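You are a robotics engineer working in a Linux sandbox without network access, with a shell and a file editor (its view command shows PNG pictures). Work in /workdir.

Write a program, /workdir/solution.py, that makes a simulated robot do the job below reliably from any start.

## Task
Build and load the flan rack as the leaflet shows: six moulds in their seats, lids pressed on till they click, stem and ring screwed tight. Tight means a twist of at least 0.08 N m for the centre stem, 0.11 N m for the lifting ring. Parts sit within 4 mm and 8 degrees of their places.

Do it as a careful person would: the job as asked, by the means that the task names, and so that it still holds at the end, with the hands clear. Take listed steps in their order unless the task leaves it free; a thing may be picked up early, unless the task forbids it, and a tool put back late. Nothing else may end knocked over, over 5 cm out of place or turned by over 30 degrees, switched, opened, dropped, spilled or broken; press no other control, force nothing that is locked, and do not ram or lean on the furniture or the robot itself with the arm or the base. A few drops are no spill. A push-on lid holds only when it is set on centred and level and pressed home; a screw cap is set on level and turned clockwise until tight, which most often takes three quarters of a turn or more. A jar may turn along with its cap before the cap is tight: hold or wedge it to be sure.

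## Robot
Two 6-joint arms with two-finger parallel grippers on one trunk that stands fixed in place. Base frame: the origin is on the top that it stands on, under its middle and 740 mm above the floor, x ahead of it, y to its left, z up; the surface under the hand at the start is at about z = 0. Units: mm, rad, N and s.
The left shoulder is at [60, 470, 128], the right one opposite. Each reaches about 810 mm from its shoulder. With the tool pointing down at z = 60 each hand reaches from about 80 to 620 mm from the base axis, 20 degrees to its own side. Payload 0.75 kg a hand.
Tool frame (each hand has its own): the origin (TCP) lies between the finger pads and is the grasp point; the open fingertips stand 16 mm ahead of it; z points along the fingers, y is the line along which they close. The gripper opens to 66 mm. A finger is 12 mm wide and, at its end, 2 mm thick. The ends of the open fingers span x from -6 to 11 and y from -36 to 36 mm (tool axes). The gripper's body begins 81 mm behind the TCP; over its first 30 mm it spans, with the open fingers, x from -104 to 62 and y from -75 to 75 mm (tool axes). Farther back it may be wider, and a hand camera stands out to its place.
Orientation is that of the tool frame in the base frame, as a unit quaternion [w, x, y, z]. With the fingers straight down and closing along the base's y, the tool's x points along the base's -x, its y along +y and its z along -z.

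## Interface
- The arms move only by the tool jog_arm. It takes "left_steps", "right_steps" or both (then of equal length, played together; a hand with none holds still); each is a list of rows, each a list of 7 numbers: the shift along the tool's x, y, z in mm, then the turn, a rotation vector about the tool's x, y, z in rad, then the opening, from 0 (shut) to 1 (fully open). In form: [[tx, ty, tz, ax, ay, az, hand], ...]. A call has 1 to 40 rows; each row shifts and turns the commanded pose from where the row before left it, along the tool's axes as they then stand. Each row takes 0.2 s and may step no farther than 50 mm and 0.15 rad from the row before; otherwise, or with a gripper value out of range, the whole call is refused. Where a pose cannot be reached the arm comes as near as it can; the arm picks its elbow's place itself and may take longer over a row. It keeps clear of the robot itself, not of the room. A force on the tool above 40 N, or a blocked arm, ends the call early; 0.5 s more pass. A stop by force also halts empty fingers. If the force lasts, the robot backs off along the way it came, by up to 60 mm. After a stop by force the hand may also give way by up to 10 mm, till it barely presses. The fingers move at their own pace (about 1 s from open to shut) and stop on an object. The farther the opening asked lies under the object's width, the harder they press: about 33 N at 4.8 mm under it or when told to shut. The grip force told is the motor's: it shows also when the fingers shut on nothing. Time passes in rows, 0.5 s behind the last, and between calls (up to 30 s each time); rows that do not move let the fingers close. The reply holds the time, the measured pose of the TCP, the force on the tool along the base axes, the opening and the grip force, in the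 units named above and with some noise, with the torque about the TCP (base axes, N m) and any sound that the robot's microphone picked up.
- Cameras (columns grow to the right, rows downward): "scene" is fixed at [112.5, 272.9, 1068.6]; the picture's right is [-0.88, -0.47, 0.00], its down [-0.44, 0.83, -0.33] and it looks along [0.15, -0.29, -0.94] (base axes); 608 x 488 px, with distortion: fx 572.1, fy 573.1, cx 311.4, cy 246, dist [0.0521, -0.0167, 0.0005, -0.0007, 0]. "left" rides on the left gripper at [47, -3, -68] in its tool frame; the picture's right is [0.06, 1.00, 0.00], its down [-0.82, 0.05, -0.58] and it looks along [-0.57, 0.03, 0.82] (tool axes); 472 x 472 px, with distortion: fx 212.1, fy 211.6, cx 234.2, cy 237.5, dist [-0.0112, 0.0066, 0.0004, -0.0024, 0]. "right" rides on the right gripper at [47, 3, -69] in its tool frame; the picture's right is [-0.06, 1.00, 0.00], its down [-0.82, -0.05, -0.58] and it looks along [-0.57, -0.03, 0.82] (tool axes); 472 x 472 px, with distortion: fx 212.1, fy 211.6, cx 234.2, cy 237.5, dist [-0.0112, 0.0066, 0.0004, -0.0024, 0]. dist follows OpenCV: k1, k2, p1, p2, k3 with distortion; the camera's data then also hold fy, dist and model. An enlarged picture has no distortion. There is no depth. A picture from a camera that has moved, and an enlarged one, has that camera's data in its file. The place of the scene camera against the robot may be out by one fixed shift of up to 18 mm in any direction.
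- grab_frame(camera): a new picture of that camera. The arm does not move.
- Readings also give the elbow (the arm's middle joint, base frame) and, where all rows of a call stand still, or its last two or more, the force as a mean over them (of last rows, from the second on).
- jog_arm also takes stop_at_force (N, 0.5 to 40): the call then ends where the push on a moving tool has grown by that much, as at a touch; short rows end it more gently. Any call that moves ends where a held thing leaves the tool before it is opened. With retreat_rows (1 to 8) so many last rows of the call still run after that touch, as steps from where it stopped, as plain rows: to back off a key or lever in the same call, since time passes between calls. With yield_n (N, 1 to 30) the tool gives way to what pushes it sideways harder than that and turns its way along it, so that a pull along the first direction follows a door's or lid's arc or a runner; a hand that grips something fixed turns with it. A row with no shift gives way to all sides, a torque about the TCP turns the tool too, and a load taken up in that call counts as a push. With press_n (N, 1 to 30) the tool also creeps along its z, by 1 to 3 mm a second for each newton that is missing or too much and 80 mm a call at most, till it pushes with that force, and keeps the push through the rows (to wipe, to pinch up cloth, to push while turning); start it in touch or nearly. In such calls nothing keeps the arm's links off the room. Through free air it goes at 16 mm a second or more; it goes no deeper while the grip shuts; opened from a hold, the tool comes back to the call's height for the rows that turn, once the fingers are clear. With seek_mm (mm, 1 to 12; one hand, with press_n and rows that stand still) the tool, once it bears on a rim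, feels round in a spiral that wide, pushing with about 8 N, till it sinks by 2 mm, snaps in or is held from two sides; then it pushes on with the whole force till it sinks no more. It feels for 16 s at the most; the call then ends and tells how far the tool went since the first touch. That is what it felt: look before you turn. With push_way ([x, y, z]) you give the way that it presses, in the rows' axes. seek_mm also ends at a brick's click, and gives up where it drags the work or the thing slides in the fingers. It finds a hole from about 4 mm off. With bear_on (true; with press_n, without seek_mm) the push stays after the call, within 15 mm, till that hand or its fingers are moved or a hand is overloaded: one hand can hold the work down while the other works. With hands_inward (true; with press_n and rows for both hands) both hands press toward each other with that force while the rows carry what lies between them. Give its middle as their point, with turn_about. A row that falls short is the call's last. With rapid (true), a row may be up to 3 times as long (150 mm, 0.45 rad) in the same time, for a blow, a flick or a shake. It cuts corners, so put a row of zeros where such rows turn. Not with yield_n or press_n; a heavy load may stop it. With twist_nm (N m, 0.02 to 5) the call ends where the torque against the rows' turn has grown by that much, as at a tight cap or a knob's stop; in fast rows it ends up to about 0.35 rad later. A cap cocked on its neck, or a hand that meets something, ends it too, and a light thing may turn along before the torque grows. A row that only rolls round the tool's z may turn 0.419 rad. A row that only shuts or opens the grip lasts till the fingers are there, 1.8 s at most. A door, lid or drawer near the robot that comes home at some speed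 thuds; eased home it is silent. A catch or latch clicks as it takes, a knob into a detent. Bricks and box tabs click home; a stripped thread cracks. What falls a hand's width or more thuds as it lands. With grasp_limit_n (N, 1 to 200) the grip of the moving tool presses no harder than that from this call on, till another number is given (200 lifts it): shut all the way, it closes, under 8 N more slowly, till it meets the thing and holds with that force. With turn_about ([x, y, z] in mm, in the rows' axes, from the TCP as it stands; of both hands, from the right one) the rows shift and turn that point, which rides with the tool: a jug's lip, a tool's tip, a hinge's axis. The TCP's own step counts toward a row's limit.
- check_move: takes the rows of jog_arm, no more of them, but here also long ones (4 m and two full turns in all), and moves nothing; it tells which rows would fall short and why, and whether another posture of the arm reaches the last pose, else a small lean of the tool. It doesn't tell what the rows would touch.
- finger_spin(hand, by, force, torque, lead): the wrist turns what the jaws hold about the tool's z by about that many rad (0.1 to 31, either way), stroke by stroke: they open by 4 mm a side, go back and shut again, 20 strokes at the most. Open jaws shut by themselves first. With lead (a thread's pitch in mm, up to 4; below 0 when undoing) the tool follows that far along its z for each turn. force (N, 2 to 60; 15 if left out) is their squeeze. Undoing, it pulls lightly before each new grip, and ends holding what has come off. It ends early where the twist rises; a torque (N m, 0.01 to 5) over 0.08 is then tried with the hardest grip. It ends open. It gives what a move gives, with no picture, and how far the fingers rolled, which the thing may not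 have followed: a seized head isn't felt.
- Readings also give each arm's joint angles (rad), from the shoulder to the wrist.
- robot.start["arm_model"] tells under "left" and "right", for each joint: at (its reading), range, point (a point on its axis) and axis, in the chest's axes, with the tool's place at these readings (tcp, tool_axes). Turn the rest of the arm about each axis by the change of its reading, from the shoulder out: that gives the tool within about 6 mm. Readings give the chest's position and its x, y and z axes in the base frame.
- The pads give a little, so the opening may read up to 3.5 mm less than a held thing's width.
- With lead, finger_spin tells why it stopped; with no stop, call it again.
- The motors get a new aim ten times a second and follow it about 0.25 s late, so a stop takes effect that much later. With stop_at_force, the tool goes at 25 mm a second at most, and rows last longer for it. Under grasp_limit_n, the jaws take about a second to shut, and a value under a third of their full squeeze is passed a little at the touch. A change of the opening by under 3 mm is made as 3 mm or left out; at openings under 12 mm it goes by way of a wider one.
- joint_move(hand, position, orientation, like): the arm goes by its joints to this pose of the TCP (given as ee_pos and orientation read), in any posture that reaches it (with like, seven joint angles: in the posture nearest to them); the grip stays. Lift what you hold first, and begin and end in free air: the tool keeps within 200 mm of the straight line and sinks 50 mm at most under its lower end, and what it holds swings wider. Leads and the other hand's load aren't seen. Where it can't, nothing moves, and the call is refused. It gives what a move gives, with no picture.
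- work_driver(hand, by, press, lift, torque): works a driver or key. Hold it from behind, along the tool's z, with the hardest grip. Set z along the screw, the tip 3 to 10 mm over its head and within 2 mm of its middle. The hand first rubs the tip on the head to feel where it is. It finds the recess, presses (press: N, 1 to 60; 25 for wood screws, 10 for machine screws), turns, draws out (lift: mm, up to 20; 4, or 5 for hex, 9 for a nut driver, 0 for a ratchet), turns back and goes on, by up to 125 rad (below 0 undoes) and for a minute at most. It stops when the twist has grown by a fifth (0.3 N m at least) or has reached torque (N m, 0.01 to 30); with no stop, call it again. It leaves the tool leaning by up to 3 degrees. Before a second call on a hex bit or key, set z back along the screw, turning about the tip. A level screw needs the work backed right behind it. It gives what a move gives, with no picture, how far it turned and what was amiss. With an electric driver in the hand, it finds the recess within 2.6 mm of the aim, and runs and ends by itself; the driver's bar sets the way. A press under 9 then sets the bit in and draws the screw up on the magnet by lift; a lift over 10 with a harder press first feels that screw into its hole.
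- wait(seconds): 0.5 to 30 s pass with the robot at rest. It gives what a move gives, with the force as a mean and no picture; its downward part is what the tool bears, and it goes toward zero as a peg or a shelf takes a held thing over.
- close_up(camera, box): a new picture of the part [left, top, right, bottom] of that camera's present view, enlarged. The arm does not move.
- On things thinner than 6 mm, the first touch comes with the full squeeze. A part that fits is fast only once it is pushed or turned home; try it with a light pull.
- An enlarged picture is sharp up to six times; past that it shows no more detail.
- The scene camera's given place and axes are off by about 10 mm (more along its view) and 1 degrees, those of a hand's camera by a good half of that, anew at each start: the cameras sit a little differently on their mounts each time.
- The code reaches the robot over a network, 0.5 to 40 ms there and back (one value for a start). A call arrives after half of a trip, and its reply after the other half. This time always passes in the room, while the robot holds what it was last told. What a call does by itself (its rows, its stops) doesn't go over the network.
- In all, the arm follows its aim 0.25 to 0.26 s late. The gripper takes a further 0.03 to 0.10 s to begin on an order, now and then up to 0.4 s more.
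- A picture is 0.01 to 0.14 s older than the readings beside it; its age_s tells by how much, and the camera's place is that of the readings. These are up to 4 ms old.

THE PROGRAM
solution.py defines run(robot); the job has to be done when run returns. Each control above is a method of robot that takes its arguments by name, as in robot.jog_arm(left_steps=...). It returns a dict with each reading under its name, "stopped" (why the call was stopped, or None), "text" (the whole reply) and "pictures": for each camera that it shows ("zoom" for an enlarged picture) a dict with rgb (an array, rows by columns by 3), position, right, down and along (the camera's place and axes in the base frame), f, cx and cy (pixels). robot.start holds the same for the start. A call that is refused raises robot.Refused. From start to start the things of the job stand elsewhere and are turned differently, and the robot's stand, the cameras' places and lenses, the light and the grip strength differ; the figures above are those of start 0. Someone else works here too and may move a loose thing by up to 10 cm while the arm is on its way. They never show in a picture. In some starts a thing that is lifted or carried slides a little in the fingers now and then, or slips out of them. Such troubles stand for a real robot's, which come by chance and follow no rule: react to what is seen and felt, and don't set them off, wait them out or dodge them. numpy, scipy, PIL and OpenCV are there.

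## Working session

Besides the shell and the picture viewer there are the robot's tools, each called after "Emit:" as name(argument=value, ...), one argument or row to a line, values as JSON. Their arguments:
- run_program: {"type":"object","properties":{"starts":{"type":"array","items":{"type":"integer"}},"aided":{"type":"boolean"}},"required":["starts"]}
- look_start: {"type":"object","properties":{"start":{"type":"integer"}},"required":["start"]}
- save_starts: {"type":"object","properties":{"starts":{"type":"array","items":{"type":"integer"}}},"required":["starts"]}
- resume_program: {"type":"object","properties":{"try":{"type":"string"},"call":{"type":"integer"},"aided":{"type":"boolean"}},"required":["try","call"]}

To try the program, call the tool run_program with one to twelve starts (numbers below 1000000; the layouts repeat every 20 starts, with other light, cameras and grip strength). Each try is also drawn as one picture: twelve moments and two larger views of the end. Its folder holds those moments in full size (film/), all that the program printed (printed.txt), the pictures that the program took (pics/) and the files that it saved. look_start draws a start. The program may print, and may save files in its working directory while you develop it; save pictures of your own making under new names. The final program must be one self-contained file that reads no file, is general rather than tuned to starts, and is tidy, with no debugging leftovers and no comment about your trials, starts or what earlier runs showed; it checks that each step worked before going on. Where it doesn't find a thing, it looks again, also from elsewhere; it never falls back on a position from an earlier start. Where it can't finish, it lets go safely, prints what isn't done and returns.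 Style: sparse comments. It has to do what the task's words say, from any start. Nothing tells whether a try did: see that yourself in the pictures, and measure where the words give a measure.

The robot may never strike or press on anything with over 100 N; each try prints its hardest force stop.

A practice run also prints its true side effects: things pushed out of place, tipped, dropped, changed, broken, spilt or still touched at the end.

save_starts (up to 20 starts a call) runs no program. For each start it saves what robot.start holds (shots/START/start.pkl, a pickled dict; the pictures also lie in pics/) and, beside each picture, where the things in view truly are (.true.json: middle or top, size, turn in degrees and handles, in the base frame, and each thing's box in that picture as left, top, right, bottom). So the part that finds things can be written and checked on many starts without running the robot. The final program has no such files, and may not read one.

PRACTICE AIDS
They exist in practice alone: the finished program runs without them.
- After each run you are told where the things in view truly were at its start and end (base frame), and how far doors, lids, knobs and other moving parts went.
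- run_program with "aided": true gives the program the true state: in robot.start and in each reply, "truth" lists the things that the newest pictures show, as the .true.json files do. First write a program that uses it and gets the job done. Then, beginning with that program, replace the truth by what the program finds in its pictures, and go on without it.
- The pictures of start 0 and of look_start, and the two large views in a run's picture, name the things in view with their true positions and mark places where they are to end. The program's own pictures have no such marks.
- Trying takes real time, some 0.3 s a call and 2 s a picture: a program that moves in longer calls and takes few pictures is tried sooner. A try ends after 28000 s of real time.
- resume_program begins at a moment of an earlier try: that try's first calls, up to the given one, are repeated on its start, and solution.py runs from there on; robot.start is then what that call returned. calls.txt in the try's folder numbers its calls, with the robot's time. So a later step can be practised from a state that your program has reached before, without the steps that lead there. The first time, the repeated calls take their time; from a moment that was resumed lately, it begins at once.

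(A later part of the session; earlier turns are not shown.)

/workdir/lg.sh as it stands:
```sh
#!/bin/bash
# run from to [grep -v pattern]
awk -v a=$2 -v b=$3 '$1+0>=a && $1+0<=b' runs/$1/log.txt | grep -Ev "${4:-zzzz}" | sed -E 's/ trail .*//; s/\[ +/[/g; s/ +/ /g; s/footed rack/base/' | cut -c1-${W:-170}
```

```bash
cd /workdir; W=140 ./lg.sh 030_start219 755 975 'lower|travel|refit upper|held' | grep -Ev "press (3|6|9|12|15|18|21|24) " | sed -E 's/sink /s/; s/> jog_arm \{\}//' | tr '\n' ';' | sed 's/; /;/g' | cut -c1-9000
```

```text
 755 CHECKPOINT moulds2 t=1243;758 refit lid 0.60/256 [312.0 -358.4 9.9] t0.3 y-0 moved [-0.3 0.4 -2.0] [-0.0 0.1 0.0];760 refit lid 0.58/245 [312.1 -358.5 9.3] t0.3 y-0 moved [0.1 -0.1 -0.6] [0.0 -0.0 -0.0];763 lift right [0.0 0.0 34.0] miss [1.5 1.4 1.7];764 yaw 180.0 27.437055120818858;767 refit mould 0.69/107 [193.3 43.0 89.1] t0.0 y-60 moved [0.4 -0.9 0.0] [0.0 0.0 -0.0];770 refit mould 0.62/89 [193.2 42.8 89.5] t0.0 y-59 moved [0.1 0.0 0.0] [-0.0 0.0 -0.0];774 offset 3 [-0.1 -0.1 10.4] [0.0 0.0 0.0];775 s10.4 5.0 8.9 0;776 s5.0 4.9 2.5 3;777 s4.9 4.6 2.5 6;777 STUCK lid [0.7 -1.3 4.6];779 lift right [0.0 0.0 19.2] miss [0.6 -0.2 0.6];781 refit mould WEAK 0.00/0 [193.0 42.8 89.3] t0.0 y-59 moved [0.0 0.0 0.0] [0.0 0.0 0.0];786 offset 4 [-0.2 0.4 7.1] [-0.6 1.3 0.0];787 s7.1 4.4 5.6 0;788 s4.4 4.2 2.5 3;789 s4.2 3.2 2.5 6;790 s3.2 3.2 2.5 3;791 s3.2 3.0 2.5 6;791 STUCK lid [-1.2 0.8 3.0];793 lift right [0.0 0.0 20.8] miss [0.5 -0.0 -0.3];795 refit mould WEAK 0.00/0 [193.2 42.8 89.4] t0.0 y-59 moved [0.0 0.0 0.0] [0.0 0.0 0.0];798 offset 2 [0.5 0.9 7.4] [1.3 0.6 0.0];799 s7.4 4.9 5.9 0;800 s4.9 5.0 2.5 3;801 s5.0 4.7 2.5 6;801 STUCK lid [0.4 -0.0 4.7];803 lift right [0.0 0.0 19.1] miss [2.0 -0.1 5.9];805 refit mould 0.39/16 [192.1 42.9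 89.4] t0.0 y-59 moved [-1.1 0.1 0.0] [-0.0 -0.0 -0.0];808 offset 2 [-0.8 -1.3 9.2] [-0.9 -0.5 0.0];809 s9.2 4.3 7.7 0;810 s4.3 3.7 2.5 3;811 s3.7 0.7 2.5 6;816  [194.2, 55.6, 150.9] [0.2, 4.8, 24.8] [-0.75, -0.18, -0.06] 12.6 heard: snap;819 lift right [3.2 -3.1 29.7] miss [6.1 -1.2 6.3];820 refit lid 0.59/102 [192.2 42.7 124.9] t0.6 y121 moved [-1.1 0.0 0.3] [-0.5 -0.3 0.0];820 seated lid [-0.6 -1.0 0.3] 0.5565097015735121;822 refit lid 0.67/255 [239.3 -399.2 8.4] t13.1 y-0 moved [1.5 -0.4 -2.1] [-0.3 0.1 0.0];824 refit lid 0.64/249 [239.7 -399.4 8.3] t13.2 y-0 moved [0.4 -0.2 -0.1] [0.0 -0.1 -0.0];827 lift right [0.0 0.0 34.0] miss [2.5 -2.9 1.3];828 yaw 75.0 26.60181064995581;831 refit mould 0.54/115 [193.7 -37.5 89.5] t0.0 y16 moved [0.7 0.6 0.0] [-0.0 0.0 0.0];834 refit mould 0.53/116 [193.7 -37.6 89.4] t0.0 y16 moved [-0.1 0.0 0.0] [-0.0 0.0 0.0];836 offset 1 [-0.0 0.1 11.2] [0.0 0.0 0.0];837 s11.2 1.9 9.0 0;838 s1.9 1.6 7 0;839 s1.6 1.5 2.5 3;840 s1.5 1.5 2.5 6;848 STUCK lid [0.4 0.4 0.9];850 lift right [0.0 0.0 22.9] miss [0.7 -0.6 0.9];852 refit mould WEAK 0.09/64 [193.4 -36.9 89.4] t0.0 y16 moved [-0.5 0.5 -0.0] [-0.0 -0.0 0.0];855 offset 2 [-0.1 -1.0 6.1] [-0.7 -0.9 0.0];856 s6.1 3.7 4.6 0;857 s3.7 1.1 2.5 3;866 press 27 [192.1 -39.8 140.4] [0.1, 0.3, 24.8];867  [196.9, -26.7, 149.4] [-1.9, -4.0, 27.9] [1.06, -0.31, -0.06] 12.6 heard: snap;867 press 30 [192.2 -39.6 140.2] [-1.9, -4.0, 27.9];870 lift right [2.5 1.9 29.8] miss [2.0 0.8 5.8];871 refit lid 0.67/140 [193.4 -37.9 124.5] t0.5 y91 moved [-0.5 -0.5 0.2] [-0.1 -0.5 0.0];871 seated lid [-0.6 -0.3 0.2] 0.5138593370338287;873 refit lid 0.59/254 [394.8 -395.6 6.6] t16.0 y0 moved [0.1 0.8 -4.6] [0.6 0.6 0.1];875 refit lid 0.63/250 [396.2 -397.5 8.9] t15.0 y0 moved [1.4 -1.9 2.4] [-1.0 -0.6 -0.1];878 lift right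 [0.0 0.0 34.0] miss [1.3 -2.4 -0.4];879 yaw 225.0 31.043086027741282;882 refit mould 0.49/125 [262.4 3.4 90.0] t0.0 y120 moved [-0.0 -0.7 0.0] [0.0 0.0 -0.0];885 refit mould 0.56/101 [262.5 3.3 90.0] t0.0 y120 moved [0.1 -0.0 0.0] [0.0 0.0 -0.0];890 offset 4 [-0.7 0.6 11.2] [0.0 0.0 0.0];891 s11.2 4.0 9.0 0;892 s4.0 3.8 7 0;893 s3.8 3.8 2.5 3;894 s3.8 3.5 2.5 6;894 STUCK lid [0.2 0.1 3.5];896 lift right [0.0 0.0 20.3] miss [-0.2 -0.1 -3.5];898 refit mould 0.45/136 [262.3 3.5 89.7] t0.0 y120 moved [-0.2 0.4 -0.0] [0.0 0.0 0.0];899 offset 0 [0.1 -0.9 8.9] [0.1 -0.5 0.0];900 s8.9 4.5 7.4 0;901 s4.5 4.3 2.5 3;902 s4.3 4.0 2.5 6;902 STUCK lid [-0.1 1.1 4.0];903  [266.5, 17.2, 150.2] [1.6, 2.5, 1.1] [0.0, -0.06, -0.03] 12.6 heard: snap;904 lift right [0.0 0.0 24.4] miss [0.5 0.3 3.8];906 refit mould WEAK 0.05/156 [262.3 2.4 89.9] t0.0 y120 moved [-0.1 -1.3 -0.0] [0.0 0.0 -0.0];908 offset 1 [0.9 -2.1 8.6] [0.4 -2.3 0.0];909 s8.6 4.0 7.1 0;910 s4.0 3.9 2.5 3;911 s3.9 3.8 2.5 6;911 STUCK lid [1.0 -2.2 3.8];913 lift right [0.0 0.0 20.1] miss [0.6 0.4 3.7];915 refit mould WEAK 0.05/162 [261.5 4.8 89.9] t0.0 y120 moved [-0.7 0.9 0.0] [-0.0 -0.0 0.0];918 offset 2 [1.9 0.3 5.9] [1.2 0.0 0.0];919 s5.9 4.4 4.4 0;920 s4.4 4.1 2.5 3;921 s4.1 4.1 2.5 6;921 STUCK lid [2.2 0.4 4.1];923 lift right [0.0 0.0 19.8] miss [0.2 -0.2 0.6];925 refit mould WEAK 0.04/166 [261.2 4.2 89.9] t0.0 y120 moved [-1.0 0.3 0.0] [-0.0 -0.0 0.0];927 offset 1 [-1.4 -0.8 5.5] [-1.2 -1.0 0.0];928 s5.5 2.8 4.0 0;929 s2.8 -0.6 2.5 3;938 press 27 [262.5 2.9 138.0] [1.0, 0.4, 30.7];939 press 30 [262.4 2.9 138.0] [0.2, -0.7, 33.9];940  [267.2, 16.4, 150.0] [-1.9, -3.1, -0.4] [0.03, -0.11, -0.02] 12.6 stops so far: 1, the hardest at 40 N | stopped in row 3 ;940 press 33 [262.4 2.5 138.5] [-1.9, -3.1, -0.4];940 STUCK lid [-1.8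 1.6 -0.8];941  [266.4, 16.8, 150.2] [5.3, 5.8, 2.7] [-0.05, -0.01, 0.04] 12.6 stops so far: 1, the hardest at 40 N;942  [261.1, 19.6, 179.0] [0.1, 0.0, -3.0] [0.06, 0.01, 0.04] 12.6 stops so far: 1, the hardest at 40 N;942 lift right [0.0 0.0 24.6] miss [-5.0 2.8 4.1];944 refit mould WEAK 0.03/171 [262.1 1.9 89.6] t0.0 y120 moved [-0.1 -1.6 -0.0] [0.0 0.0 -0.0];945  [263.2, 22.0, 162.2] [2.4, 4.7, 1.8] [-0.1, -0.01, -0.04] 12.6 stops so far: 1, the hardest at 40 N;946  [266.4, 20.9, 163.8] [1.7, 1.9, 1.3] [-0.08, -0.01, -0.03] 12.6 stops so far: 1, the hardest at 40 N;947  [267.5, 19.3, 157.8] [1.2, 2.2, 0.8] [-0.08, 0.01, -0.04] 12.6 stops so far: 1, the hardest at 40 N;948  [270.2, 19.6, 162.8] [0.4, 0.5, 1.6] [-0.06, 0.03, -0.05] 12.6 stops so far: 1, the hardest at 40 N;949  [270.5, 19.3, 161.5] [0.4, 0.5, 2.3] [-0.09, 0.05, -0.03] 12.6 stops so far: 1, the hardest at 40 N;949 offset 4 [-0.8 -3.1 10.9] [-0.3 -2.4 0.0];950  [270.5, 20.2, 154.9] [2.1, 3.2, 9.6] [-0.19, -0.06, -0.07] 12.6 stops so far: 1, the hardest at 40 N;950 s10.9 4.2 9.0 0;951  [270.5, 20.5, 154.8] [1.9, 1.7, 11.6] [-0.24, -0.04, -0.07] 12.6 stops so far: 1, the hardest at 40 N;951 s4.2 4.1 7 0;952  [270.4, 20.2, 154.8] [-1.1, -3.9, 5.7] [0.25, -0.13, -0.06] 12.6 stops so far: 1, the hardest at 40 N;952 s4.1 4.1 2.5 3;953  [270.1, 20.0, 154.6] [-0.3, -1.0, 12.6] [0.08, -0.23, -0.06] 12.6 stops so far: 1, the hardest at 40 N;953 s4.1 3.9 2.5 6;953 STUCK lid [0.3 -3.4 3.9];954  [270.1, 19.9, 154.7] [0.8, 1.8, 5.5] [0.04, -0.09, -0.04] 12.6 stops so far: 1, the hardest at 40 N;955  [269.3, 19.2, 170.9] [-0.8, -2.6, -3.3] [0.06, -0.07, 0.05] 12.6 stops so far: 1, the hardest at 40 N;955 lift right [0.0 0.0 20.0] miss [-0.8 -0.7 -3.8];957 refit mould WEAK 0.09/129 [261.2 5.1 89.9] t0.0 y120 moved [-1.0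 1.2 0.0] [-0.0 -0.0 -0.0];958  [269.2, 18.3, 158.8] [-0.4, -0.2, 2.1] [-0.08, -0.01, 0.03] 12.6 stops so far: 1, the hardest at 40 N;958 offset 0 [-1.2 -1.1 8.0] [-1.3 -1.1 0.0];959  [268.5, 18.4, 153.0] [1.3, 2.1, 7.1] [-0.17, 0.04, -0.02] 12.6 stops so far: 1, the hardest at 40 N;959 s8.0 2.2 6.5 0;960  [268.2, 18.3, 149.9] [2.4, 3.1, 9.0] [-0.36, 0.09, -0.05] 12.6 stops so far: 1, the hardest at 40 N;960 s2.2 -0.9 7 0;961  [268.1, 18.2, 149.9] [-0.7, -2.0, 9.0] [-0.13, 0.14, -0.04] 12.6 stops so far: 1, the hardest at 40 N;962  [268.0, 18.2, 149.8] [-1.1, -4.0, 9.7] [-0.05, 0.0, -0.05] 12.6 stops so far: 1, the hardest at 40 N;963  [268.0, 18.3, 149.8] [0.4, 1.1, 15.2] [-0.12, 0.04, -0.05] 12.6 stops so far: 1, the hardest at 40 N;964  [268.0, 18.4, 149.7] [-1.7, -4.2, 16.3] [0.01, 0.03, -0.05] 12.6 stops so far: 1, the hardest at 40 N;965  [267.9, 18.4, 149.6] [-0.5, -2.8, 19.9] [0.08, 0.07, -0.04] 12.6 stops so far: 1, the hardest at 40 N;966  [267.9, 18.4, 149.6] [-1.1, -3.7, 21.0] [0.07, 0.04, -0.02] 12.6 stops so far: 1, the hardest at 40 N;967  [267.9, 18.4, 149.5] [-0.9, -3.1, 25.6] [-0.04, 0.13, -0.06] 12.6 stops so far: 1, the hardest at 40 N;968  [267.9, 18.4, 149.4] [-0.6, -1.0, 29.3] [-0.05, 0.12, -0.02] 12.6 stops so far: 1, the hardest at 40 N;969  [267.9, 18.5, 149.4] [3.2, 3.8, 34.5] [-0.18, 0.16, 0.01] 12.6 stops so far: 1, the hardest at 40 N;969 press 27 [263.1 4.6 137.8] [3.2, 3.8, 34.5];970  [267.8, 18.5, 149.4] [0.3, 0.4, 36.8] [-0.11, 0.11, 0.0] 12.6 stops so far: 1, the hardest at 40 N;970 press 30 [263.0 4.6 137.8] [0.3, 0.4, 36.8];970 STUCK lid [-0.2 -0.0 -1.4];971  [267.9, 18.0, 149.9] [3.1, 6.1, 8.3] [-0.23, -0.02, 0.05] 12.6 stops so far: 1, the hardest at 40 N;972  [268.3, 17.8, 173.1] [0.9, -0.5, -1.5] [0.05, 0.02, 0.04] 12.6 stops so far: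 1, the hardest at 40 N;972 lift right [0.0 0.0 25.0] miss [0.5 -0.2 -1.8];974 refit mould WEAK 0.08/118 [260.0 5.0 89.6] t0.0 y120 moved [-2.2 1.2 0.0] [-0.0 -0.0 -0.0];975  [266.3, 17.9, 158.3] [0.4, 0.2, 1.7] [-0.05, 0.01, -0.03] 12.6 stops so far: 1, the hardest at 40 N;
```

```bash
cd /workdir; ls; wc -l src/*.py; cat src/a_base.py src/b_shape.py src/c_parts.py
```

```text
__pycache__
build.sh
core.py
dev.py
harness.py
kin0.py
lg.sh
lib0.py
mont.py
ov.py
pics
runs
shots
sm.sh
solution.py
src
start0
tmp
vis0.py
viz.py
  106 src/a_base.py
  130 src/b_shape.py
   55 src/c_parts.py
  153 src/d_see.py
  159 src/e_find.py
  114 src/f_chain.py
  180 src/g_arm.py
  155 src/h_cell.py
  233 src/i_eyes.py
  326 src/j_hands.py
  213 src/k_job.py
 1824 total
"""Builds and loads the flan rack, guided by the two hand cameras."""
import contextlib
import copy
import functools
import itertools

import cv2
import numpy as np
from scipy.optimize import least_squares
from scipy.spatial import ConvexHull
from scipy.spatial.transform import Rotation

cv2.setNumThreads(1)
UP = np.array([0.0, 0.0, 1.0])
DEG = np.pi / 180
TURN = 2 * np.pi
norm = np.linalg.norm


class Trouble(Exception):
    """A step did not work."""


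class Unreachable(Trouble):
    """No way was found for a move, and nothing has moved."""


# ---------------------------------------------------------------- geometry

def unit(v):
    return v / (norm(v, axis=-1, keepdims=True) + 1e-12)


def skew(v):
    return np.array([[0, -v[2], v[1]], [v[2], 0, -v[0]], [-v[1], v[0], 0]])


def rot(v):
    return cv2.Rodrigues(np.array(v, float))[0]


def rotvec(R):
    return Rotation.from_matrix(R).as_rotvec()


def swing(a, b):
    """The shortest rotation that takes direction a to direction b."""
    axis = np.cross(a, b)
    return rot(unit(axis) * np.arctan2(norm(axis), np.dot(a, b)))


def wrap(angle, period=TURN):
    return (angle + period / 2) % period - period / 2


def heading(angle):
    return np.array([np.cos(angle), np.sin(angle), 0.0])


def bearing(v):
    return np.arctan2(v[1], v[0])


def apart(a, b):
    return np.hypot(a[0] - b[0], a[1] - b[1])


class Pose:
    def __init__(self, p=(0, 0, 0), R=None):
        self.p = np.array(p, float)
        self.R = np.eye(3) if R is None else R

    def __matmul__(self, other):
        return Pose(self.p + self.R @ other.p, self.R @ other.R)

    def __call__(self, points):
        return np.asarray(points, float) @ self.R.T + self.p

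    def __add__(self, shift):
        return Pose(self.p + shift, self.R)

    @property
    def inv(self):
        return Pose(-self.R.T @ self.p, self.R.T)

    @property
    def axis(self):
        return self.R[:, 2]

    @property
    def tilt(self):
        return np.arccos(np.clip(self.R[2, 2], -1, 1))

    @property
    def yaw(self):
        return np.arctan2(self.R[1, 0] - self.R[0, 1], self.R[0, 0] + self.R[1, 1])

    def moved(self, x):
        return Pose(self.p + x[:3], rot(x[3:]) @ self.R)

    def minus(self, other):
        return np.r_[self.p - other.p, rotvec(self.R @ other.R.T)]


def level(p, yaw=0.0):
    return Pose(p, rot(UP * yaw))


# ---------------------------------------------------------------- shapes

class Shape:
    """Turned bodies (centre, profile of radius and height) and perhaps a wire loop."""

    def __init__(self, name, bodies, loop=None, colour=None):
        self.name, self.loop, self.colour = name, loop, colour
        rings, walls = [], []
        for centre, profile in bodies:
            corners = np.array(profile, float)
            normals = unit(np.diff(corners, axis=0)[:, ::-1] * [1, -1])
            for i, (a, b) in enumerate(zip(corners, corners[1:])):
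                walls.append([*centre, *a, *b, *normals[i]])
            for i, corner in enumerate(corners):
                before, after = normals[max(i - 1, 0)], normals[min(i, len(normals) - 1)]
                if corner[0] > 0 and (before @ after < 0.995 or i in (0, len(normals))):
                    rings.append([*centre, *corner, *unit(before + after)])
        self.rings, self.walls = np.array(rings), np.array(walls)
        self.radius = (np.hypot(self.rings[:, 0], self.rings[:, 1]) + self.rings[:, 2]).max()
        self.height = self.rings[:, 3].max()
        cloud = [r * heading(a) + [cx, cy, z]
                 for cx, cy, r0, z0, r1, z1, _, _ in walls
                 for r, z in np.linspace((r0, z0), (r1, z1), 2 + int(np.hypot(r1 - r0, z1 - z0) / 9))[1:]
                 for a in np.linspace(0, TURN, 6 + int(r * 0.7), endpoint=False)]
        if loop:
            self.radius, self.height = loop[1] + loop[2], sum(loop)
            cloud += [self.radius * heading(a)[[0, 2, 1]] + loop[0] * UP for a in np.linspace(0, TURN, 16)]
        self.cloud = np.unique(np.round(cloud, 1), axis=0)

    def middle(self, pose):
        return pose(UP * self.height / 2)

    def hides(self, points, eye):
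        """Which points this shape hides from the eye, all in the shape's own frame."""
        cx, cy, r0, z0, r1, z1 = self.walls[:, :6].T
        d = eye - points
        x, y, z = points[:, :1] - cx, points[:, 1:2] - cy, points[:, 2:]
        dx, dy, dz = d[:, :1], d[:, 1:2], d[:, 2:] + 1e-9
        flat = z0 == z1
        t = (z0 - z) / dz
        r = np.hypot(x + t * dx, y + t * dy)
        hit = flat & (t > 0) & (t < 1) & ((r - r0) * (r - r1) < 0)
        k = (r1 - r0) / np.where(flat, 1, z1 - z0)
        r = r0 + k * (z - z0)
        a = dx * dx + dy * dy - (k * dz) ** 2 + 1e-9
        b = x * dx + y * dy - r * k * dz
        square = b * b - a * (x * x + y * y - r * r)
        for sign in (-1, 1):
            t = (sign * np.sqrt(np.abs(square)) - b) / a
            at = z + t * dz
            hit |= ~flat & (square > 0) & (t > 0) & (t < 1) & ((at - z0) * (at - z1) < 0)
        hit = hit.any(1)
        if self.loop:
            height, big, small = self.loop
            t = ((height * UP - points) * unit(d)).sum(1)[:, None] + np.arange(-21, 22, 1.5)
            ray = points[:, None] + t[..., None] * unit(d)[:, None]
            off = np.hypot(np.hypot(ray[..., 0], ray[..., 2] - height) - big, ray[..., 1])
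            hit |= ((t > 1) & (off < np.where(t > 20, small + 1.5, small - 0.4))).any(1)
        return hit

    def edges(self, eye, pitch):
        """Points and tangents of the creases and outlines that the eye can see."""
        found = []
        for cx, cy, r, z, nr, nz in self.rings:
            count = int(np.clip(TURN * r / pitch, 10, 110))
            a = (np.arange(count) + 0.37) * TURN / count
            out = np.c_[np.cos(a), np.sin(a), 0 * a]
            if abs(eye[2] - z) < 0.04 * norm(eye):
                # Seen edge-on, the circles of one face would all count the same line.
                out = out[(out @ (eye - [cx, cy, z]) > 0) & (nr > 0)]
            found.append((r * out + [cx, cy, z], np.cross(UP, out), nr * out + nz * UP))
        for cx, cy, r0, z0, r1, z1, nr, nz in self.walls:
            if abs(z1 - z0) < 3 or nr < 0.5:
                continue
            to = eye - [cx, cy, z0]
            cosine = (r0 - nz / nr * to[2]) / (np.hypot(to[0], to[1]) + 1e-9)
            if abs(cosine) > 0.98:
                continue
            count = max(2, int(abs(z1 - z0) / pitch))
            s = (np.arange(count)[:, None] + 0.5) / count
            for sign in (-1, 1):
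                out = heading(bearing(to) + sign * np.arccos(cosine))
                along = (r1 - r0) * out + (z1 - z0) * UP
                found.append((r0 * out + [cx, cy, z0] + s * along, unit(along) + 0 * s, nr * out + nz * UP + 0 * s))
        if self.loop:
            height, big, small = self.loop
            a = np.linspace(-2.3, 2.3, max(12, int(4.6 * big / pitch)))
            facet = a - wrap(a - np.pi / 14, np.pi / 7)
            radius = big * np.cos(np.pi / 14) / np.cos(a - facet)
            middle = np.c_[radius * np.sin(a), 0 * a, height + radius * np.cos(a)]
            along = np.c_[np.cos(facet), 0 * a, -np.sin(facet)]
            out = unit(np.cross(along, eye - middle))
            found += [(middle + small * out, along, out), (middle - small * out, along, -out)]
        points, tangents, normals = (np.vstack(part) for part in zip(*found))
        seen = ~self.hides(points + 0.15 * normals, eye)
        return points[seen], tangents[seen]


class Fingers:
    """The two fingers at a given opening, in the tool's frame."""
    radius, height = 30, 0
    corners = np.array([(-1.4, -0.2, 14.9), (8.4, -0.2, 14.9), (8.4, 2, 14.9), (-1.4, 2, 14.9), (-24.7, 6.4, -52),
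                        (19.3, 24.2, -37), (-25, 25, -52), (27, 6.4, -50), (27, 25, -50), (-18, 24, -35)])

    def __init__(self, opening):
        self.sides = [(self.corners + [0, opening / 2, 0]) * [1, sign, 1] for sign in (-1, 1)]
        self.faces = [ConvexHull(side).equations for side in self.sides]

    @staticmethod
    def colour(c):
        return c.max(-1) < 110

    def hides(self, points, eye):
        hit = np.zeros(len(points), bool)
        for faces in self.faces:
            outside = points @ faces[:, :3].T + faces[:, 3] - 0.7
            rate = (eye - points) @ faces[:, :3].T + 1e-9
            t = -outside / rate
            hit |= np.where(rate < 0, t, 0).max(1).clip(0) < np.where(rate > 0, t, 1).min(1)
        return hit

    def edges(self, eye, pitch):
        found = []
        for side in self.sides:
            for a, b, end, count in ((0, 1, 1, 12), (0, 4, 0.35, 24), (2, 5, 0.4, 24)):
                s = np.linspace(0.1, 0.9, count)[:, None] * end
                found.append((side[a] + s * (side[b] - side[a]), unit(side[b] - side[a]) + 0 * s))
        return tuple(np.vstack(part) for part in zip(*found))


def thirds(radius, phase=0.0):
    return [radius * heading(phase + k * TURN / 3) for k in range(3)]


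def is_blue(c):
    return c[..., 2] - 0.6 * c[..., 0] - 0.4 * c[..., 1] > 0.06 * (c.sum(-1) + 30)


def is_red(c):
    return c[..., 0] - c[..., 1] > np.maximum(35, 3 * (c[..., 1] - c[..., 2]))


def is_metal(c):
    return (np.ptp(c, axis=-1) < 0.33 * c.max(-1)) & (c.max(-1) > 65)


def is_black(c):
    return (c.max(-1) < 85) & (np.ptp(c, axis=-1) < 22)


def is_brass(c):
    return (c[..., 2] < 0.5 * c[..., 1]) & (c[..., 1] > 0.5 * c[..., 0])


def seat_bodies(z):
    return [(c[:2], [(25.5, z), (25.5, z + 5), (23.3, z + 5), (22.1, z + 3.8), (22.1, z)]) for c in SEATS]


PEGS, SEATS = thirds(69.0), thirds(47.0, np.pi / 3)
AXIS = (0, 0)
TRAY_TOP = 8.0
BASE = Shape("footed rack",
             [(AXIS, [(0, 9.8), (80.9, 9.8), (80.9, 16), (0, 16)]),
              (AXIS, [(2.8, 16), (2.8, 27), (1.8, 28), (0, 28)])]
             + [(c[:2], [(3.5, 16), (3.5, 28.9), (2.4, 30), (0, 30)]) for c in PEGS] + seat_bodies(16),
             colour=is_blue)
UPPER = Shape("upper rack",
              [(AXIS, [(5.9, 0), (80.9, 0), (80.9, 4), (11, 4), (11, 24), (5.9, 24), (5.9, 0)])]
              + [(c[:2], [(4.5, 4), (4.5, 0)]) for c in PEGS] + seat_bodies(4),
              colour=is_blue)
MOULD = Shape("mould", [(AXIS, [(0, 0), (19.8, 0), (20.8, 1), (20.8, 6), (26, 32), (26, 40), (23, 40), (23, 32),
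                                (18, 5.8), (0, 5.8)])], colour=is_metal)
LID = Shape("lid", [(AXIS, [(0, 0), (28.7, 0), (28.7, 8), (6.9, 8), (6.9, 20), (5.5, 21.4), (0, 21.4)])],
            colour=is_red)
PILLAR = Shape("pillar", [(AXIS, [(0, 0), (7, 0), (7, 68), (3.5, 68), (3.5, 75.9), (2.4, 77), (0, 77)])],
               colour=is_metal)
SLEEVE = Shape("sleeve", [(AXIS, [(0, 0), (9.5, 0), (9.5, 34), (6, 34), (6, 0)])], colour=is_black)
STEM = Shape("stem", [(AXIS, [(0, 0), (7, 0), (7, 66.8), (5, 68), (5, 126.4), (3, 127.6), (3, 137), (2, 138), (0, 138)])],
             colour=is_metal)
RING = Shape("ring", [(AXIS, [(4.2, 0), (11, 0), (11, 15), (9.2, 16.2), (0, 16.2)])], loop=(31.3, 17.1, 2.8),
             colour=is_brass)
DECK = {BASE: 16, UPPER: 4}  # the height of each rack's top face
MOULD_FOOT, LID_FOOT = 1.0, 35.2  # how high a mould stands over its deck, and a lid over its mould's foot
```

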